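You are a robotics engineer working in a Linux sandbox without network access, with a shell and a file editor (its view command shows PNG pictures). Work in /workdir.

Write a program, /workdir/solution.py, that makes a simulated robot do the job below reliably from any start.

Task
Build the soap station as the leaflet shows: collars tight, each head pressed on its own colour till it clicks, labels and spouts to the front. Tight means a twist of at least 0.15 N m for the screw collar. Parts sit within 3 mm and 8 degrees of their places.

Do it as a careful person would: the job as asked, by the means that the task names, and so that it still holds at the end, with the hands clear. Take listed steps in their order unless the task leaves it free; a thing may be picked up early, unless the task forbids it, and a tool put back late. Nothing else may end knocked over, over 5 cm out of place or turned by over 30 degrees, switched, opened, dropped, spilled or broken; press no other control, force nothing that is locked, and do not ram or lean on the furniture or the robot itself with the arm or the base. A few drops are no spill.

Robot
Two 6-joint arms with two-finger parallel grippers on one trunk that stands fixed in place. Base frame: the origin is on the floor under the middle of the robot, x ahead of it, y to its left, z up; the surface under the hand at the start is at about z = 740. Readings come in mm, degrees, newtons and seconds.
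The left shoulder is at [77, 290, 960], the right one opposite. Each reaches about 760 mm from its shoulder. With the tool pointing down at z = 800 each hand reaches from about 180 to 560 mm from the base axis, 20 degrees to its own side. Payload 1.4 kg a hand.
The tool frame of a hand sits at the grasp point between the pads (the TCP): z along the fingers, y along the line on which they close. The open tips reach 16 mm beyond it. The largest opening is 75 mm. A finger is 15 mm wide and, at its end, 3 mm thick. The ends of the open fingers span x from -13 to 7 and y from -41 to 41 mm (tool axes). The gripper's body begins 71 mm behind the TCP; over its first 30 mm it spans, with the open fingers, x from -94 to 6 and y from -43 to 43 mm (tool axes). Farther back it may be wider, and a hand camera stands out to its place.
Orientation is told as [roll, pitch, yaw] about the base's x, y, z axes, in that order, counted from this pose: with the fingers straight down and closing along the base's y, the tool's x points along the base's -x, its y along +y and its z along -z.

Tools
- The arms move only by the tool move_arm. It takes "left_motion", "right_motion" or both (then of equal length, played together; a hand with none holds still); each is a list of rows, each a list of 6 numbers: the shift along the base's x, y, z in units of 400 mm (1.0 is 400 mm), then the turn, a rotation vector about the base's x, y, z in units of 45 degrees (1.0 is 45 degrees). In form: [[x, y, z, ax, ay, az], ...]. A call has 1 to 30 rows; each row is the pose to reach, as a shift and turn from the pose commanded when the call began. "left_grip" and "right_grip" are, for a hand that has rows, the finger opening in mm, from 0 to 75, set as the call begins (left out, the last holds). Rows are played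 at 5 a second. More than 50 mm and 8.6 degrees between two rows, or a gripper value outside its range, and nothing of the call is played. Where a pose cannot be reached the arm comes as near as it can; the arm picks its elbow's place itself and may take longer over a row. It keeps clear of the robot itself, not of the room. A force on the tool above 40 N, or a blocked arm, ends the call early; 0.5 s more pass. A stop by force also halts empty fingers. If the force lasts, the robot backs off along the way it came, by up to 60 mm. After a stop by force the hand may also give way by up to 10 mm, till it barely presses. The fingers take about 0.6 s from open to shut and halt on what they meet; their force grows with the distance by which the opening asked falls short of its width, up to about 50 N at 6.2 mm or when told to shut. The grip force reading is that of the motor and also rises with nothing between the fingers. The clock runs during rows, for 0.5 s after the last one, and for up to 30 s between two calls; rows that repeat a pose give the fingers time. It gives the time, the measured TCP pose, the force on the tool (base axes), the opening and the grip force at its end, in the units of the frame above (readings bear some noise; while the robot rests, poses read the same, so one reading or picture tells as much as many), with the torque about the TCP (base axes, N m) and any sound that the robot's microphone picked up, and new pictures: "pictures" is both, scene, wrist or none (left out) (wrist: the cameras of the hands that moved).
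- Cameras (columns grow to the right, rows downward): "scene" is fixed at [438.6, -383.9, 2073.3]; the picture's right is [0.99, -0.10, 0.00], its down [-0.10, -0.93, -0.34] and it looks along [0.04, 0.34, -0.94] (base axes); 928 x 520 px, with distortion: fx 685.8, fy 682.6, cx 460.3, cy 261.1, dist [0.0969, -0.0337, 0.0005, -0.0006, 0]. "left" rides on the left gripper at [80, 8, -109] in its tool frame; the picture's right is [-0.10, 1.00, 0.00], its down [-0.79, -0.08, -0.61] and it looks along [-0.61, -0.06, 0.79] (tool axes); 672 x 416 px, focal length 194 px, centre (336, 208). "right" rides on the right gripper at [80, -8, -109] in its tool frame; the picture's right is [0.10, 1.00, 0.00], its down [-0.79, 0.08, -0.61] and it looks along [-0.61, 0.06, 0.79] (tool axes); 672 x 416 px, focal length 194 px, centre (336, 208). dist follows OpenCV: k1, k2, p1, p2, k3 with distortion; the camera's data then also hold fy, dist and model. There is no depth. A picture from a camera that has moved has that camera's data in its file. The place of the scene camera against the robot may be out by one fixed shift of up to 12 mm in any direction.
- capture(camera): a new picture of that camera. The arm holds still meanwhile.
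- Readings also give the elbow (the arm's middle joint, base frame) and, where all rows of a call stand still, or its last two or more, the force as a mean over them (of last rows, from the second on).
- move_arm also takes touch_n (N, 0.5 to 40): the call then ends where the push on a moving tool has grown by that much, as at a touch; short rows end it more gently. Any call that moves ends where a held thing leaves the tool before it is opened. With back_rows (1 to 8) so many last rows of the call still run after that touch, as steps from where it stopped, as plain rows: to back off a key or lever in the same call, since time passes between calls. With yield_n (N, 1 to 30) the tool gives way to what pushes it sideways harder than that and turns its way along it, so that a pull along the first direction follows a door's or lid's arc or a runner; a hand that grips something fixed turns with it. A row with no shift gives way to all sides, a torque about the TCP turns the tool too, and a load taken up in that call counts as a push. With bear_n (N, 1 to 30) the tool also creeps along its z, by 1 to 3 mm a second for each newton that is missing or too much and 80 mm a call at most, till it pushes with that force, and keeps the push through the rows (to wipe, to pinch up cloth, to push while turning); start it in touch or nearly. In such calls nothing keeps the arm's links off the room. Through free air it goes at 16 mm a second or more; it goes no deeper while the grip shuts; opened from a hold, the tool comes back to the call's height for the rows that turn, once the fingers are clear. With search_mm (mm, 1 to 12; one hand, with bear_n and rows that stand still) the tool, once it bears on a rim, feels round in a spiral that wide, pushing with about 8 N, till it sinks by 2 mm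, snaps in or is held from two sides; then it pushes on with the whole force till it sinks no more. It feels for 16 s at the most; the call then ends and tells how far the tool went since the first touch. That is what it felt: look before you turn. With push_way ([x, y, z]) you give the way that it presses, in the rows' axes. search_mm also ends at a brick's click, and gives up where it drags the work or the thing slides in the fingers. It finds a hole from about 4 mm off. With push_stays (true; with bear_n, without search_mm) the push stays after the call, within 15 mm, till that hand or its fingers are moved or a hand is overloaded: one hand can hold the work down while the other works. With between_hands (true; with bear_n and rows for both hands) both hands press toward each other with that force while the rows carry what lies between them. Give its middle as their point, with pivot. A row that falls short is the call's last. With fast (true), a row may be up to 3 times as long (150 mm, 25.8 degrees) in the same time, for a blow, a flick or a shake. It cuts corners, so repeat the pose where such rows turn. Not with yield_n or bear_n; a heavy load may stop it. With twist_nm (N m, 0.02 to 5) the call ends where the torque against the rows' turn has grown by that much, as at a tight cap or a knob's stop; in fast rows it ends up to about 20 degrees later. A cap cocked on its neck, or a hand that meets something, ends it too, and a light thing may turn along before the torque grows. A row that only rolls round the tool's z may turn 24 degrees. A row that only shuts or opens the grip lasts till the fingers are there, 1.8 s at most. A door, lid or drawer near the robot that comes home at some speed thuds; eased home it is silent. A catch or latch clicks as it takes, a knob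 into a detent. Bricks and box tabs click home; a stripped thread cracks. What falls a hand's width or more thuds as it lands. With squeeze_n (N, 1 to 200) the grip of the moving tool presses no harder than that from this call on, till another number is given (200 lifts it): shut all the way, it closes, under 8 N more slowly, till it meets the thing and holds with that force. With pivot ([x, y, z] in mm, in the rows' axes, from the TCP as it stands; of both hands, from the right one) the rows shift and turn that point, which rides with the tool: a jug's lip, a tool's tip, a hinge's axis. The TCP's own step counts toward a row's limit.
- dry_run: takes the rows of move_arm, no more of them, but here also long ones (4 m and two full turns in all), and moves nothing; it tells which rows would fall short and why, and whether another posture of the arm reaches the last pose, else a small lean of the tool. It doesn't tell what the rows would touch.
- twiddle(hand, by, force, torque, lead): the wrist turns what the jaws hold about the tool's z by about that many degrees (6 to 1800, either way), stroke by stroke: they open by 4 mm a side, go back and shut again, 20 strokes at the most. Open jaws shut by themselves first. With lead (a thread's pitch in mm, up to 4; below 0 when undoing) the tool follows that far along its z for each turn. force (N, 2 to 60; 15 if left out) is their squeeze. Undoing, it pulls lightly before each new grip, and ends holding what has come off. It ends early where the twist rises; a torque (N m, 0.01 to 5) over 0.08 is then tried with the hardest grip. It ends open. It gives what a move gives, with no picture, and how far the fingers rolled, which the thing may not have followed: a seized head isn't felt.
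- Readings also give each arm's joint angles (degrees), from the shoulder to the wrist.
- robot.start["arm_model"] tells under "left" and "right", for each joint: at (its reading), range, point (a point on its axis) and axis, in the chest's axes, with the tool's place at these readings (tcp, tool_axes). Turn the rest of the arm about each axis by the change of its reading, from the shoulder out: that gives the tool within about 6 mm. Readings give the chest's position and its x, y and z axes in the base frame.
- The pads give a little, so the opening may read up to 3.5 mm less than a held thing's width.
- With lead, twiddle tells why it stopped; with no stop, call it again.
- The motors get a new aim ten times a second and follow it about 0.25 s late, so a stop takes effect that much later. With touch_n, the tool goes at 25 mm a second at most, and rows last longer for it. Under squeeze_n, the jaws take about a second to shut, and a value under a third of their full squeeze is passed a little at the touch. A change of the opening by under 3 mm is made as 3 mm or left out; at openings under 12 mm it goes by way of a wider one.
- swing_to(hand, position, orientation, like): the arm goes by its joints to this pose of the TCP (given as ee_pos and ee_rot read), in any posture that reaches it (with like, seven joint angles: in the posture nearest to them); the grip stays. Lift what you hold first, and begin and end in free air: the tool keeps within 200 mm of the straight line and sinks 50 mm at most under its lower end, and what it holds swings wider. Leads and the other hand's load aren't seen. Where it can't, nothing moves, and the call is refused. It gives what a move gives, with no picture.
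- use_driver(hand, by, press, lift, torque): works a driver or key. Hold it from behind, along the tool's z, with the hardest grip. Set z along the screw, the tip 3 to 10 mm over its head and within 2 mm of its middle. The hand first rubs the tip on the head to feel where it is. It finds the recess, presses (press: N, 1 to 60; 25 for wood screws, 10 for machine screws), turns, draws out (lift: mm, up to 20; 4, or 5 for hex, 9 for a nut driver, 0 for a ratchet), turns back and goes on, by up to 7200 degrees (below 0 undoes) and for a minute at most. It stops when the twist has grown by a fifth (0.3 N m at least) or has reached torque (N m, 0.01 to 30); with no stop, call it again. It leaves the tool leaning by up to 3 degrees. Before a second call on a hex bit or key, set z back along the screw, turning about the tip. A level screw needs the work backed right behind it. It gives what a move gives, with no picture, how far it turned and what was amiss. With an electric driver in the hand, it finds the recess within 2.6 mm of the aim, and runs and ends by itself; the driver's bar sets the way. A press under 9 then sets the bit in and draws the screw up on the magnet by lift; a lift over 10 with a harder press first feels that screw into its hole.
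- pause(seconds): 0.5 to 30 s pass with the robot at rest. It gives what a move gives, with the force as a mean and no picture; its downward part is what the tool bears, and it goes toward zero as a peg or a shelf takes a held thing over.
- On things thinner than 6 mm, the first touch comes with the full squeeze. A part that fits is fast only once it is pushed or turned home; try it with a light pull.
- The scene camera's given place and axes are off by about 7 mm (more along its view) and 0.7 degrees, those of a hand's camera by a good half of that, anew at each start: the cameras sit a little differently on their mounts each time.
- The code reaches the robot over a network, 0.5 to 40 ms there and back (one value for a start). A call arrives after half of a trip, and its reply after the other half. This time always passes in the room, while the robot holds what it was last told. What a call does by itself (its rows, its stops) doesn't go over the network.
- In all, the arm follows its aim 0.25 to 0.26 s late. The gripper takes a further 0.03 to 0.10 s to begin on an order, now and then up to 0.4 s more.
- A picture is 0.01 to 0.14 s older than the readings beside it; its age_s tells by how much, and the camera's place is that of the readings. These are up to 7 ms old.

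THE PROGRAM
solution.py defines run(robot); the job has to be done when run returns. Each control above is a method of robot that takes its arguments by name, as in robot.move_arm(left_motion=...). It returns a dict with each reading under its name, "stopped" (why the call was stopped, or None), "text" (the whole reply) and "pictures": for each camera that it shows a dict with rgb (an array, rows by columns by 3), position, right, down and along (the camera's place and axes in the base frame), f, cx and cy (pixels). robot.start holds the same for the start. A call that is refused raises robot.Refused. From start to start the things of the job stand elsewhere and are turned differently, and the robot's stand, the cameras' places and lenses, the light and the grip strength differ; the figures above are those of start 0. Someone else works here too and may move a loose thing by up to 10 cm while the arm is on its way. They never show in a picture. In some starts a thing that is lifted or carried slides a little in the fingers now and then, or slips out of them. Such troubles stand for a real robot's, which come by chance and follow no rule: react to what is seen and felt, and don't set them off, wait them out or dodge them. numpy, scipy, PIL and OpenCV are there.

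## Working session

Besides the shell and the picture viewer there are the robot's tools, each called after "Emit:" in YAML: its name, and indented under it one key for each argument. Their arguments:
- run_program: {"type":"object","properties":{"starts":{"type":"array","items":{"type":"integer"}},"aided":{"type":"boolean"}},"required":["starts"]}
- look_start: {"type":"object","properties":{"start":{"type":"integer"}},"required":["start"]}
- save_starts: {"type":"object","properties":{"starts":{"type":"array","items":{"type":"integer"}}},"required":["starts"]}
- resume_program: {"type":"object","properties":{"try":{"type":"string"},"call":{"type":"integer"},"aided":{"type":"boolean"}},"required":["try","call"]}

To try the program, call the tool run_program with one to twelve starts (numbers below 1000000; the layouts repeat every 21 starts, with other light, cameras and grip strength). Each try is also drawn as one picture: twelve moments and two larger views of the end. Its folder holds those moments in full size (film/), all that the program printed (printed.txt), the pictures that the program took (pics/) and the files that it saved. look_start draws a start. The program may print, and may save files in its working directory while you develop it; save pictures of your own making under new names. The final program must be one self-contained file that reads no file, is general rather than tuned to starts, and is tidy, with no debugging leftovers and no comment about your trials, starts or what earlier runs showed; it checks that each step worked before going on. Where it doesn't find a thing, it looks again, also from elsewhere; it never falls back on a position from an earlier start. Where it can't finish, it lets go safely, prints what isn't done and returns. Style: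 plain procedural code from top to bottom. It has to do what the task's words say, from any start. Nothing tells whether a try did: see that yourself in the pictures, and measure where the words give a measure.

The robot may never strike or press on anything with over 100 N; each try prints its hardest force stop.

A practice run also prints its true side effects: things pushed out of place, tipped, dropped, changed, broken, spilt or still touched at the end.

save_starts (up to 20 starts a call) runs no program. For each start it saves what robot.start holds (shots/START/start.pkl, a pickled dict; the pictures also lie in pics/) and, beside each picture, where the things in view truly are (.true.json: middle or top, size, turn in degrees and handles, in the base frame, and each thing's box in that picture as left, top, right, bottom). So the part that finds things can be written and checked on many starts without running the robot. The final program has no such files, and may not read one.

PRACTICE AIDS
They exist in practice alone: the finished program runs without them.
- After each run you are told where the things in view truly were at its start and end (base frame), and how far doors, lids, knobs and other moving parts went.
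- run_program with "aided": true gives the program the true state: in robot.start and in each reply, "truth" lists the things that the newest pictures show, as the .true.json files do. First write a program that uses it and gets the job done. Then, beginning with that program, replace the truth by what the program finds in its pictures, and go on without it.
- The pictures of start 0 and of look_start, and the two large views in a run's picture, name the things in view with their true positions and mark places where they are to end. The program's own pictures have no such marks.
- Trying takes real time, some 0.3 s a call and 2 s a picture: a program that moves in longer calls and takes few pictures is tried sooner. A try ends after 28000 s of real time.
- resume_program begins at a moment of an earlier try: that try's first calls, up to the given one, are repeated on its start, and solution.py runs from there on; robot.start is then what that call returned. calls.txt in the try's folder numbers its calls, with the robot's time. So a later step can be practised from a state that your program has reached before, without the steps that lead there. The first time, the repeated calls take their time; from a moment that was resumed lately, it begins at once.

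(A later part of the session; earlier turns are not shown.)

```bash
cd /workdir; cat src/10_poses.py src/20_shapes.py
```

```text
"""Build the soap station: bottles, locking bar, pump inserts, collars, pump heads.

Lengths are in mm and angles in degrees; a pose is a 4x4 matrix. Things are found by laying
models of their shapes on the hand cameras' pictures. The holder also serves as the gauge by
which the arms' readings are corrected.
"""
import itertools
import math

import cv2
import numpy as np
from scipy import ndimage
from scipy.linalg import block_diag
from scipy.optimize import least_squares
from scipy.spatial import ConvexHull
from scipy.spatial.transform import Rotation

TABLE = 740.0
SIDE = {'left': 1.0, 'right': -1.0}
COLOURS = ('purple', 'orange', 'teal')

JOB = {}      # the robot and its latest reply
ARMS = {}     # for each hand: its errors, its camera's mount, its command, what it holds
THINGS = {}   # for each thing that has been found: its kind, shape and pose


class Trouble(Exception):
    """A step did not work."""


# ---------------------------------------------------------------- poses

DOWN = np.diag([-1.0, 1.0, -1.0, 1.0])


def shift(x=0.0, y=0.0, z=0.0):
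    T = np.eye(4)
    T[:3, 3] = x, y, z
    return T


def turn(axis, angle):
    i, j = {'x': (1, 2), 'y': (2, 0), 'z': (0, 1)}[axis]
    c, s = math.cos(math.radians(angle)), math.sin(math.radians(angle))
    T = np.eye(4)
    T[i, i], T[i, j], T[j, i], T[j, j] = c, -s, s, c
    return T


def inverse(T):
    back = np.eye(4)
    back[:3, :3] = T[:3, :3].T
    back[:3, 3] = -T[:3, :3].T @ T[:3, 3]
    return back


def twist(six):
    """The pose for a rotation vector and a shift."""
    T = shift(*six[3:])
    T[:3, :3] = cv2.Rodrigues(np.radians(np.array(six[:3], float)))[0]
    return T


def untwist(T):
    return np.r_[Rotation.from_matrix(T[:3, :3]).as_rotvec(degrees=True), T[:3, 3]]


def moved(T, points):
    return np.asarray(points, float) @ T[:3, :3].T + T[:3, 3]


def wrapped(angle, period=360.0):
    return (angle + period / 2) % period - period / 2


def heading(T):
    return math.degrees(math.atan2(T[1, 0], T[0, 0]))


def slant(T):
    """How far a pose's z is from upright."""
    return math.degrees(math.acos(np.clip(T[2, 2], -1, 1)))


def upright(T, z):
    return shift(T[0, 3], T[1, 3], z) @ turn('z', heading(T))


def raised(T, by):
    return shift(z=by) @ T


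def apart(A, B):
    return float(np.linalg.norm(A[:3, 3] - B[:3, 3]))


def aim(point, yaw, lean=0.0, tilt=0.0):
    """A tool pose. Lean tips the fingers away from the camera, tilt along their closing line."""
    return shift(*point) @ turn('z', yaw) @ turn('y', -lean) @ turn('x', tilt) @ DOWN


def spread(sigmas, frame=np.eye(4)):
    """The covariance of a small twist, given its deviations in a frame with this pose."""
    R, (x, y, z) = frame[:3, :3], frame[:3, 3]
    lever = np.radians(np.array([[0, -z, y], [z, 0, -x], [-y, x, 0]]))
    carry = np.block([[R, np.zeros((3, 3))], [lever @ R, R]])
    return carry @ np.diag(np.square(sigmas)) @ carry.T


# ---------------------------------------------------------------- the arms' geometry

JOINTS_LOW = np.array([-148, -88, 14, -88, 2, -118.0])
JOINTS_HIGH = np.array([173, 118, 175, 88, 178, 118.0])
UPPER_ARM, FOREARM = 264.0, math.hypot(245, 60)


def shoulder(hand):
    return shift(60, 300 * SIDE[hand], 960)


def forward(hand, q):
    """The tool's pose, from the shoulder, for six joint angles."""
    s = SIDE[hand]
    return (turn('z', -s * q[0]) @ shift(20) @ turn('y', q[1]) @ shift(z=UPPER_ARM) @ turn('y', q[2] - 90)
            @ shift(245, 0, 60) @ turn('y', q[3]) @ shift(74) @ turn('z', s * (q[4] - 90))
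            @ turn('x', -s * q[5]) @ shift(166.3, 0, -44) @ turn('y', 90))


def backward(hand, T):
    """The joint angles for a tool pose given from the shoulder, and the reach left over."""
    s = SIDE[hand]
    wrist = T[:3, 3] - T[:3, :3] @ (44, 0, 166.3)
    azimuth = math.degrees(math.atan2(wrist[1], wrist[0]))
    local = turn('z', -azimuth) @ T
    yaw = math.degrees(math.asin(max(-1.0, min(1.0, local[1, 2]))))
    pitch = math.atan2(-local[2, 2], local[0, 2])
    out = math.hypot(wrist[0], wrist[1]) - 20 - 74 * math.cos(pitch)
    up = wrist[2] + 74 * math.sin(pitch)
    span = math.hypot(out, up)
    bend = math.acos(max(-1.0, min(1.0, (span ** 2 - UPPER_ARM ** 2 - FOREARM ** 2) / (2 * UPPER_ARM * FOREARM))))
    lift = math.atan2(out, up) - math.atan2(FOREARM * math.sin(bend), UPPER_ARM + FOREARM * math.cos(bend))
    lift, elbow, pitch = map(math.degrees, (lift, bend + math.atan2(60, 245), pitch))
    rest = turn('z', -yaw) @ turn('y', -pitch) @ local
    roll = math.degrees(math.atan2(rest[2, 1], rest[1, 1]))
    q = np.array([-s * azimuth, lift, elbow, pitch - lift - elbow + 90, 90 + s * yaw, -s * roll])
    return q, UPPER_ARM + FOREARM - span


def true_pose(hand, q, errors):
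    """Where the tool truly is. The errors are those of the joints, the shoulder and the tool."""
    return shoulder(hand) @ twist(errors[6:12]) @ forward(hand, q + errors[:6]) @ twist(errors[12:])


def set_errors(hand, errors):
    ARMS[hand].update(errors=errors, from_room=inverse(shoulder(hand) @ twist(errors[6:12])),
                      from_tool=inverse(twist(errors[12:])))


def joints_for(hand, T):
    """The joint readings at which the tool truly has this pose, and the reach left over."""
    arm = ARMS[hand]
    q, spare = backward(hand, arm['from_room'] @ T @ arm['from_tool'])
    return q - arm['errors'][:6], spare


def leeway(hand, T):
    """How well a pose is within the arm's range: the least margin, in mm or degrees."""
    q, spare = joints_for(hand, T)
    return min(spare, (q - JOINTS_LOW).min(), (JOINTS_HIGH - q).min())


def read_pose(hand):
    reply = JOB['reply']
    roll, pitch, yaw = reply[hand + '_ee_rot']
    return aim(reply[hand + '_ee_pos'], yaw, -pitch, roll)


def read_joints(hand):
    return backward(hand, inverse(shoulder(hand)) @ read_pose(hand))[0]


def tool(hand):
    return true_pose(hand, read_joints(hand), ARMS[hand]['errors'])
# ---------------------------------------------------------------- shapes

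FLOOR = 12.0          # the holder's floor above the table
PITCH = 75.0          # from one pocket to the next
NECK_TOP = 118.0      # above a bottle's foot
BAR_HOLE = 14.5
BAR_SEAT = 102.0      # the posts' shoulders above the table


def solid(corners, paint, step=3.0, holes=()):
    """A convex solid with points along its edges and the normals of the faces that meet there.

    Holes, as (x, radius), go right through it along z.
    """
    corners = np.array(corners, float)
    hull = ConvexHull(corners)
    samples = []
    for face, (triangle, neighbours) in enumerate(zip(hull.simplices, hull.neighbors)):
        for k, other in enumerate(neighbours):
            first, second = hull.equations[face, :3], hull.equations[other, :3]
            if other > face and first @ second < 0.9999:
                a, b = corners[np.delete(triangle, k)]
                length = np.linalg.norm(b - a)
                count = max(1, round(length / step))
                samples += [np.r_[a + (b - a) * (i + 0.5) / count, (b - a) / length, first, second, length / count]
                            for i in range(count)]
    for (x, radius), (z, up) in itertools.product(holes, ((corners[:, 2].min(), -1), (corners[:, 2].max(), 1))):
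        count = round(radius * 5)
        for c, s in ((math.cos(a), math.sin(a)) for a in np.arange(count) * 2 * math.pi / count):
            samples.append(np.r_[x + radius * c, radius * s, z, -s, c, 0, 0, 0, up, -c, -s, 0, 2 * math.pi / 5])
    samples = np.array(samples)
    middle = (corners.min(0) + corners.max(0)) / 2
    return dict(paint=paint, holes=holes, corners=corners[hull.vertices], planes=np.unique(hull.equations.round(6), axis=0),
                middle=middle, radius=np.linalg.norm(corners - middle, axis=1).max(), points=samples[:, :3],
                tangents=samples[:, 3:6], first=samples[:, 6:9], second=samples[:, 9:12], lengths=samples[:, 12])


def box(xs, ys, zs, paint):
    return solid(list(itertools.product(xs, ys, zs)), paint)


def lathe(profile, paint, x=0.0, y=0.0, sides=20):
    """A round solid from (radius, height) pairs."""
    widen = 2 / (1 + math.cos(math.pi / sides))
    return solid([(x + widen * r * math.cos(a), y + widen * r * math.sin(a), z) for r, z in profile
                  for a in np.arange(sides) * 2 * math.pi / sides], paint, 2.0)


def disc(radius, z, paint, x=0.0):
    return lathe([(radius, z), (radius, z + 0.1)], paint, x)


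def holder_shape():
    """The front, with the name plates, is towards -y."""
    shape = [box((-136.5, 136.5), (-42.8, 42.8), (FLOOR - 0.3, FLOOR), 'steel')]
    wall = [(25.2, FLOOR), (29.5, FLOOR), (29.5, FLOOR + 24.1), (25.2, FLOOR + 21.6)]
    for x, colour in zip((-PITCH, 0, PITCH), COLOURS):
        for yaw in (0, 90, 180, 270):
            shape.append(solid(moved(shift(x) @ turn('z', yaw), [(u, s * u, z) for u, z in wall for s in (-1, 1)]),
                               'black'))
        shape.append(box((x - 23.3, x + 23.3), (-29.8, -29.5), (FLOOR + 1.5, FLOOR + 18), colour))
    for x in (-122, 122):
        shape.append(lathe([(7, FLOOR), (7, BAR_SEAT)], 'post', x))
        shape.append(lathe([(4, BAR_SEAT), (4, 116.3), (2, 118.3)], 'post', x))
    return shape


def bottle_shape(colour):
    """The label is towards -y."""
    corner = [(21 + 3 * math.cos(a) - inset, 21 + 3 * math.sin(a) - inset, z) for a in np.radians([0, 45, 90])
              for z, inset in ((0, 1.5), (2, 0), (87.5, 0), (89.5, 1.5))]
    return [solid(np.vstack([moved(turn('z', yaw), corner) for yaw in (0, 90, 180, 270)]), colour),
            lathe([(12, 89.5), (12, NECK_TOP + 0.3)], colour), disc(8.2, NECK_TOP + 0.3, 'hole'),
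            box((-19.5, 19.5), (-24.2, -24), (33, 77), 'label')]


def insert_shape():
    """Heights count from the underside of the flange."""
    return [lathe([(12.1, 0), (12.1, 2)], 'white'), lathe([(6.5, 2), (6.5, 18.7)], 'white'),
            lathe([(3.4, 18.7), (3.4, 32)], 'white'), lathe([(7.2, -28), (7.2, 0)], 'white'),
            lathe([(2.8, -95), (2.8, -28)], 'white')]


def collar_shape():
    return [lathe([(16.5, 0), (16.5, 17), (15.7, 18)], 'chrome'), disc(15.7, 18, 'mirror'), disc(7.3, 18.1, 'bore')]


def head_shape(colour):
    """The spout is towards -y."""
    return [lathe([(11.4, 0), (11.4, 10)], colour), lathe([(13.5, 10), (13.5, 16.7), (12.5, 17.7)], colour),
            box((-4, 4), (-40, 0), (12.3, 16.8), colour)]


def bar_shape():
    return [solid(list(itertools.product((-135, 135), (-21, 21), (0, 10.9))), 'black',
                  holes=[(x, BAR_HOLE) for x in (-PITCH, 0, PITCH)])]


def rest_shape():
    return [box((-106, 106), (-6, 6), (0, 12), 'wood')] + [box((x - 6, x + 6), (-30, 30), (0, 12), 'wood')
                                                           for x in (-100, 100)]


def block_shape():
    return [box((-90, 90), (-27.5, 27.5), (0, 100), 'wood')]


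def leaflet_shape():
    """It leans back, towards +y, from its lower edge."""
    return [box((-210, 210), (0, 30), (0, 3), 'paper'),
            solid([(x, y, z) for x in (-210, 210) for y, z in ((0, 0), (135, 265), (135, 0))], 'label', 9)]


def stand_shape():
    return [box((-62, 182), (-388, 388), (832, 896), 'black')]


# The room that each kind takes up, as upright prisms with rounded corners:
# x, y, half length, half width, corner radius, bottom, top.
BULK = dict(
    holder=[(0, 0, 137, 43, 0, 0, FLOOR), (0, 0, 105, 30, 0, 0, 37),
            (-122, 0, 7, 7, 7, 0, BAR_SEAT), (122, 0, 7, 7, 7, 0, BAR_SEAT),
            (-122, 0, 4, 4, 4, 0, 119), (122, 0, 4, 4, 4, 0, 119)],
    bottle=[(0, 0, 24, 24, 3, 0, 89.5), (0, 0, 12, 12, 12, 0, NECK_TOP)],
    bar=[(0, 0, 135, 21, 0, 0, 11)],
    rest=[(0, 0, 106, 6, 0, 0, 12), (-100, 0, 6, 30, 0, 0, 12), (100, 0, 6, 30, 0, 0, 12)],
    block=[(0, 0, 90, 27.5, 0, 0, 100)],
    leaflet=[(0, z / 2 + 50, 220, 60, 0, z, z + 45) for z in range(0, 270, 45)],
    stand=[(60, 0, 122, 388, 0, 832, 896), (60, 300, 50, 50, 50, 832, 1010), (60, -300, 50, 50, 50, 832, 1010)],
    insert=[(0, 0, 12, 12, 12, 0, 2), (0, 0, 6.5, 6.5, 6.5, -95, 18.5), (0, 0, 3.5, 3.5, 3.5, 0, 31.5)],
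    collar=[(0, 0, 16.5, 16.5, 16.5, 0, 18)],
    head=[(0, 0, 13.5, 13.5, 13.5, 0, 18), (0, -20, 4, 20, 0, 12, 17)])

# A finger from its tip back, as (z, least x, thickness); its flat side is at x = 7.5.
FINGER = ((17, -7, 2.5), (-13, -28, 6.5), (-54, -88, 24), (-71, -92, 24))

# The fingers' outlines as the left hand's camera sees them, in the tool's axes with the jaws shut.
FINGER_OUTLINES = {
    -1: [(-27.2, -23.7, -61.7), (7.3, -23.9, -61.6), (7.6, -23.5, -54), (7.6, -6.4, -13.4), (7.3, -2.1, 11.6),
         (5.5, -1.4, 18.5), (-6.7, -0.3, 15.2), (-50.7, -2.7, -34.6)],
    1: [(-42, 1, -25.2), (-7.1, -0.7, 14.6), (3.6, 0.1, 18), (6.7, 1.4, 14.3), (7.4, 6, -13.5),
        (7.1, 21.6, -50.1), (4.6, 23.5, -68.5), (-37.3, 24.8, -67.5)]}


def finger_shape(side, grown=0.0):
    return [solid([(x, side * y, z + grown) for z, back, thick in pair for x in (back - grown, 7.5 + grown)
                   for y in (-grown, thick + grown)], 'hand') for pair in zip(FINGER, FINGER[1:])]


def skin(shape, step):
    """Points all over the solids of a shape, about a step apart."""
    points = []
    for piece in shape:
        for a, b, c in piece['corners'][ConvexHull(piece['corners']).simplices]:
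            n = int(max(np.linalg.norm(b - a), np.linalg.norm(c - a), np.linalg.norm(c - b)) / step * 2) + 1
            points += [a + (b - a) * i / n + (c - a) * j / n for i in range(n + 1) for j in range(n + 1 - i)]
    points = np.vstack([piece['corners'] for piece in shape] + [points])
    return points[np.unique(np.round(points / step), axis=0, return_index=True)[1]]


PALM = [box((-94, 8), (-45, 45), (-101, -66), 'hand'), lathe([(31, -240), (31, -101)], 'hand', -44, 0, 10)]
FINGER_MASKS = {side: finger_shape(side, 1.2) for side in (-1, 1)}
FINGER_SKINS = {side: np.vstack([skin(finger_shape(side)[:1], 4), skin(finger_shape(side)[1:], 9)]) for side in (-1, 1)}
PALM_SKINS = {hand: skin(PALM + [box((-15, 75), (3 * s, 13 * s), (-131, -117), 'hand'),
                                 box((73, 100), (-5 * s, 21 * s), (-131, -103), 'hand')], 13)
              for hand, s in SIDE.items()}


def add_thing(name, kind, pose=None, colour=None):
    """Note a thing. Its pose is None while it is not known. It may sit on a base; its seat is its pose there."""
    shapes = dict(holder=holder_shape, bottle=bottle_shape, bar=bar_shape, rest=rest_shape, block=block_shape,
                  insert=insert_shape, collar=collar_shape, head=head_shape, leaflet=leaflet_shape, stand=stand_shape)
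    shape = shapes[kind](colour) if colour else shapes[kind]()
    size = max(np.linalg.norm(piece['corners'], axis=1).max() for piece in shape)
    THINGS[name] = dict(name=name, kind=kind, colour=colour, shape=shape, size=size, pose=pose, last=pose,
                        hand=None, base=None, seat=None)
    return THINGS[name]


def group(base):
    """A thing and all that sits on it, each with its pose on the base."""
    return [(base, np.eye(4))] + [(thing, thing['seat']) for thing in THINGS.values() if thing['base'] == base['name']]


def set_pose(base, pose):
    for thing, seat in group(base):
        thing['pose'] = None if pose is None else pose @ seat
        thing['last'] = thing['last'] if pose is None else thing['pose']


def set_seat(thing, base, seat):
    thing.update(base=base['name'], seat=seat)
    set_pose(base, base['pose'])
```

```bash
cd /workdir; cat src/70_job.py
```

```text
# ---------------------------------------------------------------- taking and putting

SQUEEZE = dict(bottle=25, bar=50, insert=30, collar=35, head=50)
SEATS = dict(bottle=FLOOR, bar=BAR_SEAT, insert=FLOOR + NECK_TOP, collar=118.0, head=152.0)
FAR_ENOUGH = dict(bottle=8, bar=14, insert=12, collar=22)   # let go from below this, a part drops home by itself


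def take_stock(view, point):
    """Note which of the loose things near a point have been moved away."""
    for thing in THINGS.values():
        if (thing['kind'] in ('block', *LIFT) and thing['base'] is None and thing['hand'] is None
                and math.dist(thing['pose'][:2, 3], point[:2]) < thing['size'] + 130):
            result = fit_things(view, group(thing), thing['pose'], on_table(thing['pose'], 4, 4), slide=9, sway=(0.3, 1.5))
            if result['length'] > 40 and result['share'] < 0.25:
                set_pose(thing, None)
                raise Trouble(f"the {thing['name']} is no longer where it was")


def see_loose(view, thing, pose, doubt, slide=0):
    """Correct the pose of a thing that is to be taken. Gives the pose and the doubt that is left."""
    base = THINGS[thing['base'] or thing['name']]
    members = [(other, inverse(thing['seat']) @ seat) for other, seat in group(base)] if thing['base'] else group(base)
    result = fit_things(view, members, pose, doubt, slide=slide)
    if result['share'] < 0.35 and (slide or result['length'] > 30):
        set_pose(base, None)
        raise Trouble(f"the {thing['name']} is no longer where it was")
    return result['pose'], result['doubt']


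def see_held(view):
    """Correct the grasp by a picture: the thing may have sunk or swung between the fingers."""
    arm, thing = ARMS[view['hand']], THINGS[view['held']]
    pose = camera(view) @ inverse(arm['grasp'] @ arm['mount'])
    pads = arm['grasp'] @ shift(z=8)
    swing = (6, 4, 8) if thing['kind'] == 'bar' else (0.5, 3, 0.5)
    doubt = (spread((*swing, 0.4, 0.4, 0.4), pads) + spread((0, 0, 3, 0, 0, 4), shift(*pads[:3, 3]))
             + spread((0, 0, 0, 1, 0, 1), pads) * (thing['size'] > 110))
    result = fit_thing(view, thing, doubt, pose, sway=(0, 0), slide=9)
    if result['share'] > 0.3:
        view['grasp'] = arm['grasp'] = inverse(arm['mount'] @ result['in_camera'])
    return result['share']


def holds(hand):
    return JOB['reply'][hand + '_opening'] > 6


def take(hand, thing, grip):
    arm, lift = ARMS[hand], LIFT[thing['kind']]
    travel(hand, raised(thing['pose'] @ grip['pose'], min(lift, 70)), grip['opening'])
    view = look(hand)
    take_stock(view, thing['pose'][:3, 3])
    eye = inverse(thing['pose']) @ camera(view)
    pose, doubt = see_loose(view, thing, thing['pose'], on_table(thing['pose'], 4, 3) + spread((0.3, 0.3, 0.3, 1, 1, 1), eye)
                            + spread((0, 0, 0, 0, 0, 2), inverse(upright(thing['pose'], 0)) @ thing['pose']), slide=12)
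    if apart(pose, thing['pose']) > 14:
        set_pose(THINGS[thing['base'] or thing['name']], None)
        raise Trouble(f"the {thing['name']} has been moved")
    for attempt in range(3):
        descend(hand, pose @ grip['pose'], 9)
        pose, doubt = see_loose(look(hand), thing, pose, doubt)
        miss = (inverse(pose @ grip['pose']) @ tool(hand))[:3, 3]
        if np.abs(miss).max() < 2.5:
            break
    play(hand, [], grip=0, rest=6, squeeze_n=SQUEEZE[thing['kind']])
    if not (holds(hand) and grip['width'] * 0.7 - 3 < JOB['reply'][hand + '_opening'] < grip['width'] + 6):
        play(hand, [], grip=grip['opening'], rest=3)
        raise Trouble(f"the fingers missed the {thing['name']}")
    grasp = inverse(pose) @ tool(hand)
    arm.update(held=thing['name'], grasp=grasp @ shift(y=-(inverse(grip['pose']) @ grasp)[1, 3]))
    thing.update(hand=hand, pose=pose)
    glide(hand, raised(pose @ grasp, lift))
    if not holds(hand):
        raise Trouble(f"the {thing['name']} slipped out")
    see_held(look(hand))


def release(hand, pose, rise):
    """Open the fingers, note the thing at this pose and go straight up."""
    arm = ARMS[hand]
    thing, T = THINGS[arm['held']], tool(hand)
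    play(hand, [], grip=min(75, JOB['reply'][hand + '_opening'] + 12), rest=4)
    arm.update(held=None, grasp=None)
    thing.update(hand=None, base=None, seat=None)
    set_pose(thing, pose)
    glide(hand, raised(T, rise))


def lower(hand, T, start, end):
    """Go down towards a pose, from one height above it to another, until something holds the tool back."""
    descend(hand, raised(T, start))
    for height in np.linspace(start, end, math.ceil((start - end) / 4) + 1)[1:]:
        nudge(hand, raised(T, height))
        lag = -shortfall(hand, raised(T, height))[5]
        if lag > 4.5:
            nudge(hand, raised(T, height + lag - 1))
            return


def set_down(hand, pose):
    """Put the held thing on the table, or back where it came from."""
    thing = THINGS[ARMS[hand]['held']]
    base, seat, lift = thing['base'], thing['seat'], LIFT[thing['kind']]
    travel(hand, raised(pose @ ARMS[hand]['grasp'], lift))
    see_held(look(hand))
    lower(hand, pose @ ARMS[hand]['grasp'], 10, -6)
    release(hand, pose, lift)
    if base:
        set_seat(thing, THINGS[base], seat)


def see_station(view, station, doubt=None):
    """Where the holder lies for this hand in this posture, and the doubt about it."""
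    options = dict(sway=(0.5, 2.5), slide=6) if doubt is None else {}
    result = fit_things(view, group(THINGS['holder']), station, spread(np.full(6, 0.01)) if doubt is None else doubt, **options)
    if result['share'] < 0.22:
        raise Trouble('the station is not where it was')
    return result['pose'], result['doubt']


def see_place(view, station, seat):
    """Where a part is to go: the bottle and what is already on it have some play."""
    stack = [(thing, inverse(seat) @ place) for thing, place in group(THINGS['holder'])[1:]
             if thing['kind'] != 'bar' and math.dist(place[:2, 3], seat[:2, 3]) < 10]
    if not stack:
        return station @ seat
    stack = stack[1:] or stack
    return fit_things(view, stack, station @ seat, spread((0.2, 0.2, 0.5, 0.8, 0.8, 0.1)), sway=(0, 0))['pose']


def line_up(hand, seat):
    """Bring the held part over its seat by what the camera shows. Gives the poses of the station and of the goal."""
    arm = ARMS[hand]
    kind = THINGS[arm['held']]['kind']
    station, doubt = THINGS['holder']['pose'], None
    goal = station @ seat
    travel(hand, raised(goal @ arm['grasp'], HOVER[kind]))
    for aside, height in dict(bar=((-40, 42), (40, 42)), insert=((0, 104), (0, 45))).get(kind, ((0, HOVER[kind]),)):
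        if doubt is not None and not aside:
            glide(hand, raised(goal @ arm['grasp'], HOVER[kind]))
        T = raised(goal @ shift(y=aside) @ arm['grasp'], height)
        if aside or doubt is not None:
            glide(hand, T if leeway(hand, T) > 2 else raised(goal @ arm['grasp'], height))
        view = look(hand)
        see_held(view)
        station, doubt = see_station(view, station, doubt)
        goal = station @ seat if kind == 'bar' else see_place(view, station, seat)
    glide(hand, raised(goal @ arm['grasp'], height))
    return station, goal


def put(hand, seat):
    """Lower the held part into or onto its place and let it go."""
    arm = ARMS[hand]
    kind = THINGS[arm['held']]['kind']
    for attempt in range(3):
        station, goal = line_up(hand, seat)
        lower(hand, goal @ arm['grasp'], ENTRY[kind], dict(bar=7, collar=8).get(kind, -1))
        view = look(hand)
        see_held(view)
        height = (inverse(see_station(view, station)[0] @ seat) @ tool(hand) @ inverse(arm['grasp']))[2, 3]
        if height < FAR_ENOUGH[kind]:
            release(hand, THINGS['holder']['pose'] @ seat, max(50, LIFT[kind] * (kind == 'bottle')))
            return
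        glide(hand, raised(goal @ arm['grasp'], HOVER[kind]))
    raise Trouble(f"the {arm['held']} does not go in")


def press(hand, seat):
    """Push the held head onto its stem until it clicks."""
    arm = ARMS[hand]
    for attempt in range(3):
        station, goal = line_up(hand, seat)
        T = goal @ arm['grasp']
        descend(hand, raised(T, ENTRY['head']))
        clicked = False
        for height in range(ENTRY['head'] - 3, -60, -3):
            stopped = nudge(hand, raised(T, height), may_stop=True)
            clicked = 'snap' in str(JOB['reply'].get('heard'))
            if clicked or stopped:
                break
        glide(hand, raised(T, -2), 6)
        if clicked:
            release(hand, THINGS['holder']['pose'] @ seat, 50)
            return
        glide(hand, raised(T, HOVER['head']), 6)
    raise Trouble(f"the {arm['held']} does not click")


def misplacement(view, thing, seat):
    """The turn and shift by which a view shows a part to be off its seat, or None if it does not show it."""
    goal = see_station(view, THINGS['holder']['pose'])[0] @ seat
    tip = 2 if thing['kind'] in ('bottle', 'bar') else 1
    result = fit_thing(view, thing, spread((tip, tip, 5, 1, 1, 6)), goal, sway=(0, 0), slide=12)
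    return untwist(inverse(goal) @ result['pose']) if result['share'] > 0.33 else None


# ---------------------------------------------------------------- tightening

def collar_grip(pose, yaw, lean):
    return upright(pose, pose[2, 3]) @ turn('z', -heading(pose)) @ grip_at((0, 0, 0), yaw, lean, 0, 33, 0, 4.5)['pose']


def plan_strokes(thing, holding):
    """The hand, the lean and the first and last yaw for the longest clockwise strokes on a collar."""
    best = None
    for hand, lean in itertools.product(SIDE, (0, 10, 20, 30, 40)):
        yaws = as_polar(hand, thing['pose'])[0] + np.arange(100, -101, -5)
        points = hand_points(hand, 45)
        poses = [collar_grip(thing['pose'], yaw, lean) for yaw in yaws]
        fine = [min(leeway(hand, T), leeway(hand, raised(T, 45))) > 6 and clearance(moved(T, points), [thing['name']]) > 3.5
                for T in poses]
        runs, count = ndimage.label(fine)
        for part in (yaws[runs == number + 1] for number in range(count)):
            merit = np.ptp(part) - 1.5 * lean + 20 * (hand == holding)
            if np.ptp(part) >= 30 and (best is None or merit > best[0]):
                best = merit, hand, lean, part[0], part[-1]
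    if best is None:
        raise Trouble(f"the {thing['name']} can't be turned")
    return best[1:]


def tighten(thing, seat, holding):
    """Screw a collar down, stroke by stroke, until the twist has risen well above what is asked."""
    def twist_now():
        return JOB['reply'][hand + '_torque'][2]

    hand, lean, first, last = plan_strokes(thing, holding)
    travel(hand, raised(collar_grip(thing['pose'], first, lean), 45), 45)
    view = look(hand)
    station = see_station(view, THINGS['holder']['pose'])[0]
    pose = fit_thing(view, thing, spread((1, 1, 0.1, 0.7, 0.7, 6)), raised(see_place(view, station, seat), 8),
                     sway=(0, 0), slide=9)['pose']
    home = (station @ seat)[2, 3]
    pose = upright(pose, np.clip(pose[2, 3], home, home + 8))
    descend(hand, collar_grip(pose, first, lean), 9)
    levels, turned = [], 0
    while turned < 1800:
        play(hand, [], grip=0, rest=6, squeeze_n=50)
        if abs(JOB['reply'][hand + '_opening'] - 32) > 4:
            play(hand, [], grip=45, rest=3)
            raise Trouble(f"the fingers missed the {thing['name']}")
        yaw, careful = first, 0
        while yaw > last:
            step = min(4 if careful else 40, yaw - last)
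            pose[2, 3] = max(home, pose[2, 3] - step * 3 / 360)
            poses = [raised(collar_grip(pose, yaw - step * share, lean), -3) for share in np.linspace(0, 1, int(step / 8) + 2)[1:]]
            stopped = play(hand, poses, may_stop=True, **({} if careful else dict(twist_nm=0.22)))
            reached = yaw + wrapped(as_polar(hand, tool(hand))[[0, 3]].sum() - yaw) if stopped else yaw - step
            turned, yaw = turned + yaw - reached, reached
            level = np.median(levels) if levels else 0.0
            if careful and twist_now() > level + 0.33:
                nudge(hand, collar_grip(pose, yaw + 6, lean))
                play(hand, [], grip=45, rest=4)
                glide(hand, raised(tool(hand), 50))
                return hand
            if stopped or twist_now() > level + 0.2:
                careful = 6
            elif not careful:
                levels.append(twist_now())
            careful = max(0, careful - 1)
        play(hand, [], grip=45, rest=4)
        play(hand, [collar_grip(pose, yaw, lean) for yaw in np.linspace(last, first, int((first - last) / 8) + 2)])
    glide(hand, raised(tool(hand), 50))
    raise Trouble(f"the {thing['name']} does not get tight")


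# ---------------------------------------------------------------- the job

def recover():
    """After a trouble: empty both hands and find what is missing."""
    for hand, arm in ARMS.items():
        if arm['held']:
            thing = THINGS[arm['held']]
            if holds(hand):
                set_down(hand, thing['pose'])
            else:
                thing.update(hand=None, base=None, seat=None, pose=None, last=tool(hand))
                arm.update(held=None, grasp=None)
    for thing in list(THINGS.values()):
        if thing['pose'] is None and thing['base'] is None:
            search(thing)


def check(hand, thing, seat):
    """Make sure that a part sits in its place; if not, note where it is."""
    more = itertools.chain([look(hand)], views_of((THINGS['holder']['pose'] @ seat)[:3, 3], count=2))
    last = None
    for view in more:
        error = misplacement(view, thing, seat)
        if error is not None and np.abs(error[:3]).max() < 6 and np.linalg.norm(error[3:]) < 3:
            set_seat(thing, THINGS['holder'], seat)
            return
        last = last if error is None else error
    set_pose(thing, None if last is None else thing['pose'] @ twist(last))
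    raise Trouble(f"the {thing['name']} does not sit right")


def fit_part(names, seat):
    """Bring the handiest of these parts to a seat on the holder and fix it there."""
    holder, trouble = THINGS['holder'], None
    for attempt in range(7):
        plan = None
        try:
            recover()
            plans = [(plan_carry(THINGS[name], holder['pose'] @ seat), THINGS[name]) for name in names]
            if not any(plan for plan, _ in plans):
                return f'the {names[0]} is out of reach'
            plan, thing = min((item for item in plans if item[0]), key=lambda item: item[0]['cost'] + 8 * ('relay' in item[0]))
            hand, place = plan['hand'], inverse(holder['pose']) @ plan['goal']
            take(hand, thing, plan['grip'])
            if 'relay' in plan:
                set_down(hand, plan['goal'])
                continue
            thing.update(base=None, seat=None)
            (press if thing['kind'] == 'head' else put)(hand, place)
            if thing['kind'] == 'collar':
                hand = tighten(thing, place, hand)
            check(hand, thing, place)
            return None
        except Trouble as error:
            trouble = str(error)
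            print(f'Trouble: {trouble}')
            if plan:
                key = thing['name'], plan['hand'], plan['number']
                TRIED[key] = TRIED.get(key, 0) + 3
    return trouble


def assemble():
    """Do the leaflet's steps in their order; within a step the farthest pocket comes first."""
    holder = THINGS['holder']
    pockets = sorted(zip((-PITCH, 0, PITCH), COLOURS), key=lambda item: -np.linalg.norm(moved(holder['pose'], (item[0], 0, 0))))
    for kind in SEATS:
        for x, colour in [(0, None)] if kind == 'bar' else pockets:
            seat = shift(x, 0, SEATS[kind])
            if any(thing['kind'] == kind and apart(place, seat) < 1 for thing, place in group(holder)):
                continue
            names = [name for name, thing in THINGS.items()
                     if thing['kind'] == kind and thing['base'] != 'holder' and thing['colour'] in (None, colour)]
            trouble = fit_part(names, seat)
            if trouble:
                raise Trouble(trouble)


def withdraw():
    for hand in SIDE:
        park(hand)


def run(robot):
    begin(robot)
    try:
        survey()
        assemble()
    except Trouble as trouble:
        print(f'Not done: {trouble}')
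    withdraw()
```

```bash
cd /workdir; cat src/50_motion.py src/55_survey.py
```

```text
# ---------------------------------------------------------------- keeping clear

def hand_points(hand, opening):
    return np.vstack([PALM_SKINS[hand]] + [FINGER_SKINS[side] + (0, side * opening / 2, 0) for side in (-1, 1)])


def gap_to(points, pose, bulk):
    """The least distance from points to a bulk at this pose; below zero they are inside."""
    local = moved(inverse(pose), points)
    least = np.inf
    for x, y, length, width, radius, bottom, top in bulk:
        u, v = np.abs(local[:, 0] - x) - length + radius, np.abs(local[:, 1] - y) - width + radius
        level = np.hypot(np.maximum(u, 0), np.maximum(v, 0)) + np.minimum(np.maximum(u, v), 0) - radius
        height = np.maximum(bottom - local[:, 2], local[:, 2] - top)
        outside = np.hypot(np.maximum(level, 0), np.maximum(height, 0))
        least = min(least, (outside + np.minimum(np.maximum(level, height), 0)).min())
    return least


def clearance(points, without=()):
    """The least distance from points in the room to the things; 40 at the most."""
    low, high, least = points.min(0), points.max(0), 40.0
    for name, thing in THINGS.items():
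        if name not in without and thing['hand'] is None and thing['pose'] is not None:
            place = thing['pose'][:3, 3]
            if math.hypot(*np.maximum(np.maximum(low - place, place - high), 0)) < thing['size'] + least:
                least = min(least, gap_to(points, thing['pose'], BULK[thing['kind']]))
    return least


def as_polar(hand, T):
    """A tool pose as azimuth and distance from the shoulder, height, yaw from the azimuth, lean and tilt."""
    x, y = T[:2, 3] - shoulder(hand)[:2, 3]
    azimuth, R = math.degrees(math.atan2(y, x)), T @ DOWN
    return np.array([azimuth, math.hypot(x, y), T[2, 3], wrapped(heading(R) - azimuth),
                     math.degrees(math.asin(np.clip(R[2, 0], -1, 1))), math.degrees(math.atan2(R[2, 1], R[2, 2]))])


def from_polar(hand, polar):
    azimuth, distance, z, yaw, lean, tilt = polar
    x, y = moved(shoulder(hand) @ turn('z', azimuth), (distance, 0, 0))[:2]
    return aim((x, y, z), azimuth + yaw, lean, tilt)


def polar_line(hand, a, b):
    """Poses from a to b, both polar, about 20 mm or 4 degrees apart."""
    change = b - a
    length = np.linalg.norm([math.radians(change[0]) * max(a[1], b[1]), change[1], change[2]])
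    count = max(1, math.ceil(max(length / 20, np.abs([change[0] + change[3], *change[4:]]).sum() / 4)))
    return [from_polar(hand, a + change * (i + 1) / count) for i in range(count)]


def route(hand, start, goal, opening, load=None, level=False):
    """Poses that lead from start to goal within reach and clear of everything, or None.

    The load is points on what the hand holds; with level, it is not tipped on the way.
    While a thing is missing, the way leads above anything that may stand on the table.
    """
    floor = TABLE + 125 * any(thing['pose'] is None for thing in THINGS.values())
    points = hand_points(hand, opening) if load is None else np.vstack([hand_points(hand, opening), load])

    def room(T):
        there = moved(T, points)
        return min(clearance(there), there[:, 2].min() - floor)

    def passable(T):
        wanted = min(18, *(gap - 1.5 + 0.15 * max(0, apart(T, end) - 20) for end, gap in ends))
        return leeway(hand, T) > least_leeway and room(T) > wanted

    def free(p, q):
        poses = polar_line(hand, p, q)
        return all(map(passable, poses[::-4])) and all(map(passable, poses))

    def grow(tree, target):
        """Add a branch towards the target to a list of (polar pose, way to it)."""
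        node, way = min(tree, key=lambda item: np.linalg.norm((item[0] - target) * weights))
        share = min(1.0, 120 / (np.linalg.norm((target - node) * weights) + 1e-6))
        new = node + (target - node) * share
        if free(node, new):
            tree.append((new, way + [new]))
            return share == 1 or grow(tree, target)
        return False

    def search():
        for height, distance in itertools.product(np.arange(min(a[2], b[2]), 1060, 30), (800, 560, 450)):
            way = [a] + [np.r_[end[0], min(end[1], distance), max(end[2], height), end[3:]] for end in (a, b)] + [b]
            if all(free(way[i], way[i + 1]) for i in (0, 2, 1)):
                return way
        low = np.r_[min(a[0], b[0]) - 35, 200, 800, -140, np.minimum(a, b)[4:] - (0 if level else 20, 0)]
        high = np.r_[max(a[0], b[0]) + 35, 680, 1090, 140, np.maximum(a, b)[4:] + (0 if level else 25, 0)]
        trees = [(a, [a])], [(b, [b])]
        for attempt in range(700):
            this, other = trees[attempt % 2], trees[1 - attempt % 2]
            size = len(this)
            target = chance.uniform(low, high)
            if attempt % 3 == 0:
                target = this[0][0] + (target - this[0][0]) * chance.random(6) / 2
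            grow(this, np.minimum(target, (np.inf,) * 4 + (86, np.inf)))
            if len(this) > size and grow(other, this[-1][0]):
                return trees[0][-1][1] + trees[1][-1][1][-2::-1]
        return None

    ends = [(start, room(start)), (goal, room(goal))]
    least_leeway = min(2, leeway(hand, start) - 1, leeway(hand, goal) - 1)
    a, b = as_polar(hand, start), as_polar(hand, goal)
    weights, chance = np.array([7, 1, 1, 2, 3.5, 3.5]), np.random.default_rng(0)
    way = [a, b] if free(a, b) else search()
    if way is None:
        return None
    poses, at = [], 0
    while at < len(way) - 1:
        to = next(i for i in range(len(way) - 1, at, -1) if i == at + 1 or free(way[at], way[i]))
        poses, at = poses + polar_line(hand, way[at], way[to]), to
    return poses


# ---------------------------------------------------------------- moving

PARKING = (30, 260, 1000, 0, 0)


def as_row(start, T):
    return np.r_[(T[:3, 3] - start[:3, 3]) / 400, untwist(T @ inverse(start))[:3] / 45]


def command_for(hand, T):
    """The pose to command so that the tool truly comes to this one."""
    command = shoulder(hand) @ forward(hand, joints_for(hand, T)[0])
    trim = ARMS[hand]['trim']
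    return shift(*command[:3, 3]) @ twist(trim) @ shift(*-command[:3, 3]) @ command


def play(hand, poses, grip=None, rest=0, **options):
    """Move the tool through these poses, then rest for some rows."""
    arm, commands = ARMS[hand], []
    for T in poses:
        before = commands[-1] if commands else arm['command']
        row = as_row(before, command_for(hand, T))
        count = max(1, math.ceil(max(np.linalg.norm(row[:3]) * 400 / 45, np.linalg.norm(row[3:]) * 45 / 8.2)))
        for share in np.arange(1, count + 1) / count:
            commands.append(shift(*(before[:3, 3] + row[:3] * 400 * share)) @ twist(np.r_[row[3:] * 45 * share, 0, 0, 0])
                            @ shift(*-before[:3, 3]) @ before)
    if grip is not None:
        options[hand + '_grip'] = float(grip)
    return send(hand, commands + [commands[-1] if commands else arm['command']] * rest, **options)


def send(hand, commands, may_stop=False, **options):
    """Give the arm one row for each commanded pose. Gives why it stopped, if it may, or None."""
    arm = ARMS[hand]
    while commands:
        rows = [as_row(arm['command'], command) for command in commands[:30]]
        rows = list(itertools.takewhile(lambda row: np.linalg.norm(row[3:]) < 3.7, rows))
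        try:
            reply = JOB['reply'] = JOB['robot'].move_arm(**{hand + '_motion': [row.tolist() for row in rows]}, **options)
        except JOB['robot'].Refused as refusal:
            raise Trouble(f'a move of the {hand} hand was refused: {refusal}') from None
        arm['command'], commands = commands[len(rows) - 1], commands[len(rows):]
        if reply['stopped'] or 'out of reach' in reply['text']:
            arm['command'], arm['trim'] = read_pose(hand), np.zeros(6)
        if reply['stopped'] and not may_stop:
            raise Trouble(f"the {hand} hand was stopped: {reply['stopped']}")
        if reply['stopped']:
            return reply['stopped']
    return None


def glide(hand, T, speed=12.0, **options):
    """Move straight to a pose, gently at both ends, at about this many mm a row."""
    arm = ARMS[hand]
    start = true_pose(hand, backward(hand, inverse(shoulder(hand)) @ arm['command'])[0], arm['errors'])
    start = shift(*start[:3, 3]) @ inverse(twist(arm['trim'])) @ shift(*-start[:3, 3]) @ start
    change = untwist(inverse(start) @ T)
    count = 3 + int(max(np.linalg.norm(change[3:]), 3 * np.linalg.norm(change[:3])) / speed)
    return play(hand, [start @ twist(change * (1 - math.cos(math.pi * (i + 1) / count)) / 2) for i in range(count)], **options)


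def shortfall(hand, T):
    """The turn and shift, in the room's axes, that the tool lacks to this pose."""
    row = as_row(tool(hand), T)
    return np.r_[row[3:] * 45, row[:3] * 400]


def nudge(hand, T, **options):
    """A short, gentle move."""
    before = ARMS[hand]['command']
    change = untwist(inverse(before) @ command_for(hand, T))
    return send(hand, [before @ twist(change * share) for share in (0.15, 0.5, 0.85, 1)], **options)


def steer(hand, T):
    """Make up for what the soft joints fall short of this pose, in the moves to come."""
    limit = np.repeat((3.0, 12.0), 3)
    ARMS[hand]['trim'] = np.clip(ARMS[hand]['trim'] + shortfall(hand, T) * (0.3, 0.3, 0.3, 0.5, 0.5, 0.3), -limit, limit)


def descend(hand, T, start=12):
    """Come down to this pose in short, even steps, steering on the way, so that friction keeps its direction."""
    glide(hand, raised(T, start + 3), 8)
    nudge(hand, raised(T, start))
    for height in range(start, 0, -3):
        steer(hand, raised(T, height))
        nudge(hand, raised(T, height - 3))


def load_points(hand):
    """Points on what the hand holds, in the tool's axes."""
    arm = ARMS[hand]
    return moved(inverse(arm['grasp']), skin(THINGS[arm['held']]['shape'], 9)) if arm['held'] else None


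def post(hand, azimuth, distance, z, yaw, lean):
    """A pose given for the left hand, or its mirror image for the right one."""
    return from_polar(hand, (azimuth * SIDE[hand], distance, z, yaw * SIDE[hand], lean, 0))


def travel(hand, goal, grip=None, alone=True):
    """Go to a pose round whatever is in the way, with the other hand parked."""
    if alone:
        park('left' if hand == 'right' else 'right')
    arm = ARMS[hand]
    opening = max(JOB['reply'][hand + '_opening'], grip or 0)
    level = bool(arm['held']) and THINGS[arm['held']]['kind'] in ('bottle', 'bar')
    poses = route(hand, tool(hand), goal, opening, load_points(hand), level)
    if poses is None:
        raise Trouble(f'the {hand} hand has no free way')
    arm['trim'] = np.zeros(6)
    play(hand, poses[:1] + poses[1:-2:2] + poses[-2:], grip)


def park(hand):
    if apart(tool(hand), post(hand, *PARKING)) > 40:
        travel(hand, post(hand, *PARKING), alone=False)


def look(hand):
    return make_view(hand, JOB['robot'].capture(camera=hand)['pictures'][hand])


def begin(robot):
    JOB.update(robot=robot, reply=robot.start)
    THINGS.clear()
    add_thing('stand', 'stand', np.eye(4))
    for hand in SIDE:
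        picture = robot.start['pictures'][hand]
        eye = shift(*picture['position'])
        eye[:3, :3] = Rotation.from_matrix(np.array([picture['right'], picture['down'], picture['along']]).T).as_matrix()
        ARMS[hand] = dict(mount=inverse(read_pose(hand)) @ eye, command=read_pose(hand), trim=np.zeros(6),
                          held=None, grasp=None)
        set_errors(hand, np.zeros(18))
# ---------------------------------------------------------------- looking round

# Where each hand takes its first pictures: azimuth, distance, height, yaw and lean.
SURVEY = ((-35, 300, 970, 0, 10), (-25, 380, 980, 0, 40), (-30, 380, 950, 40, 0), (-35, 410, 950, -50, 8),
          (0, 330, 960, -70, 15), (25, 380, 970, -90, 10), (10, 360, 990, 0, 35), (-10, 380, 970, 95, 10), PARKING)


def survey_views():
    views = []
    for hand in SIDE:
        for place in SURVEY:
            travel(hand, post(hand, *place), 75)
            views.append(look(hand))
    return views


def views_of(point, hands=tuple(SIDE), count=5):
    """New views of a point, each from as far as can be from those before."""
    options = []
    for hand, yaw, lean in itertools.product(hands, range(0, 360, 20), (0, -20, 20, 40, 55)):
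        T = aim(point, yaw, lean) @ shift(-20, 0, -170)
        T = raised(T, max(0, TABLE + 175 - T[2, 3]))
        if leeway(hand, T) > 8 and clearance(moved(T, hand_points(hand, 75))) > 25:
            options.append((hand, T, (T @ ARMS[hand]['mount'])[:3, 3]))
    eyes = []
    for _ in range(min(count, len(options))):
        hand, T, eye = options.pop(int(np.argmax([
            min((math.dist(eye, other) for other in eyes), default=0) - apart(T, tool(hand)) / 4 for hand, T, eye in options])))
        eyes.append(eye)
        travel(hand, T, 75)
        yield look(hand)


def good_fits(views, guesses, **options):
    """(view, fit of the holder) for those of one hand's views in which the holder fits well."""
    fits = [(view, fit_thing(view, THINGS['holder'], on_table(guess, 3, 1), guess, **options))
            for view, guess in zip(views, guesses)]
    usual = np.percentile([result['share'] for _, result in fits], 80)
    return [(view, result) for view, result in fits if result['share'] > max(0.3, 0.72 * usual) and result['length'] > 40]


def gauge(views):
    """Find the holder, and by it the errors of both arms. Tells whether that worked."""
    def own(hand):
        return [view for view in views if view['hand'] == hand]

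    def sightings(hand):
        return good_fits(own(hand), itertools.repeat(holder['pose']), slide=9, sway=(1, 4))

    holder = add_thing('holder', 'holder')
    seen = {hand: [(candidates(holder, [view], shift(), 1, reach=450) or [(0, shift())])[0] for view in own(hand)]
            for hand in SIDE}
    best, first = max(seen['left'] + seen['right'], key=lambda item: item[0])[1], []
    for hand in SIDE:
        guesses = [pose @ turn('z', 180 * round((heading(best) - heading(pose)) / 180)) if apart(pose, best) < 70 else best
                   for _, pose in seen[hand]]
        first.append(good_fits(own(hand), guesses, slide=18, sway=(3, 10)))
    if min(map(len, first)) < 2:
        return False
    holder['pose'] = best
    calibrate_arms(first[0] + first[1])
    find_leaflet(views)
    for hand in SIDE:
        views.extend(views_of(raised(holder['pose'], 40)[:3, 3], [hand], 8 - len(sightings(hand))))
    calibrate_arms(sightings('left') + sightings('right'))
    set_pose(holder, holder['pose'])
    return True


def find_leaflet(views):
    """The leaflet is only something to keep clear of."""
    THINGS.pop('leaflet', None)
    leaflet = add_thing('leaflet', 'leaflet')
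    for score, pose in candidates(leaflet, views, shift(), 1):
        if score > 0.45:
            set_pose(leaflet, pose)
    if leaflet['pose'] is None:
        del THINGS['leaflet']


def make_sure_of_front(thing, views):
    more = views_of(moved(thing['pose'], (0, 0, 40)), count=6)
    while not find_front(thing, views):
        view = next(more, None)
        if view is None:
            raise Trouble(f"the front of the {thing['name']} can't be seen")
        views.append(view)


def search(thing):
    """Look for a thing where it last was, then all over the table."""
    views = []
    if thing['last'] is not None:
        centre = thing['last'][:2, 3]
        for view in views_of((*centre, TABLE + 20), count=4):
            views.append(view)
            if len(views) > 1 and find(thing, views, 9, centre=centre, reach=250):
                break
    if thing['pose'] is None:
        views += survey_views()
        find(thing, views, 9)
    if thing['pose'] is None:
        for place in ((750, 300), (750, -100), (500, -500), (250, -200), (250, 200), (500, 550)):
            views += views_of((*place, TABLE), count=2)
        if not find(thing, views, 9):
            raise Trouble(f"the {thing['name']} is nowhere to be seen")
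    if thing['kind'] == 'bottle':
        make_sure_of_front(thing, views)


def survey():
    """Find everything that the job needs."""
    views = survey_views()
    for hand in SIDE:
        calibrate_mount(hand, [view for view in views if view['hand'] == hand])
    if not gauge(views):
        for place in ((350, 200), (350, -200), (550, 0)):
            for hand in SIDE:
                views += views_of((*place, TABLE), [hand], 2)
        if not gauge(views):
            raise Trouble('the holder is nowhere to be seen')
    find_leaflet(views)
    block = add_thing('block', 'block')
    for number in (1, 2, 3):
        set_seat(add_thing(f'insert {number}', 'insert'), block, shift(60 * (number - 2), 0, 100.5))
    loose = ([block, add_thing('bar', 'bar')]
             + [add_thing(f'{colour} {kind}', kind, None, colour) for kind in ('bottle', 'head') for colour in COLOURS]
             + [add_thing(f'collar {number}', 'collar') for number in (1, 2, 3)])
    for thing in loose:
        if find(thing, views) and thing['kind'] == 'bar':
            add_thing('rest', 'rest', upright(thing['pose'], TABLE))
    for thing in [THINGS['holder']] + loose:
        if thing['pose'] is None:
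            search(thing)
        elif thing['kind'] in ('holder', 'bottle'):
            make_sure_of_front(thing, views)
    JOB['places'] = [thing['pose'][:2, 3] for thing in loose]
```

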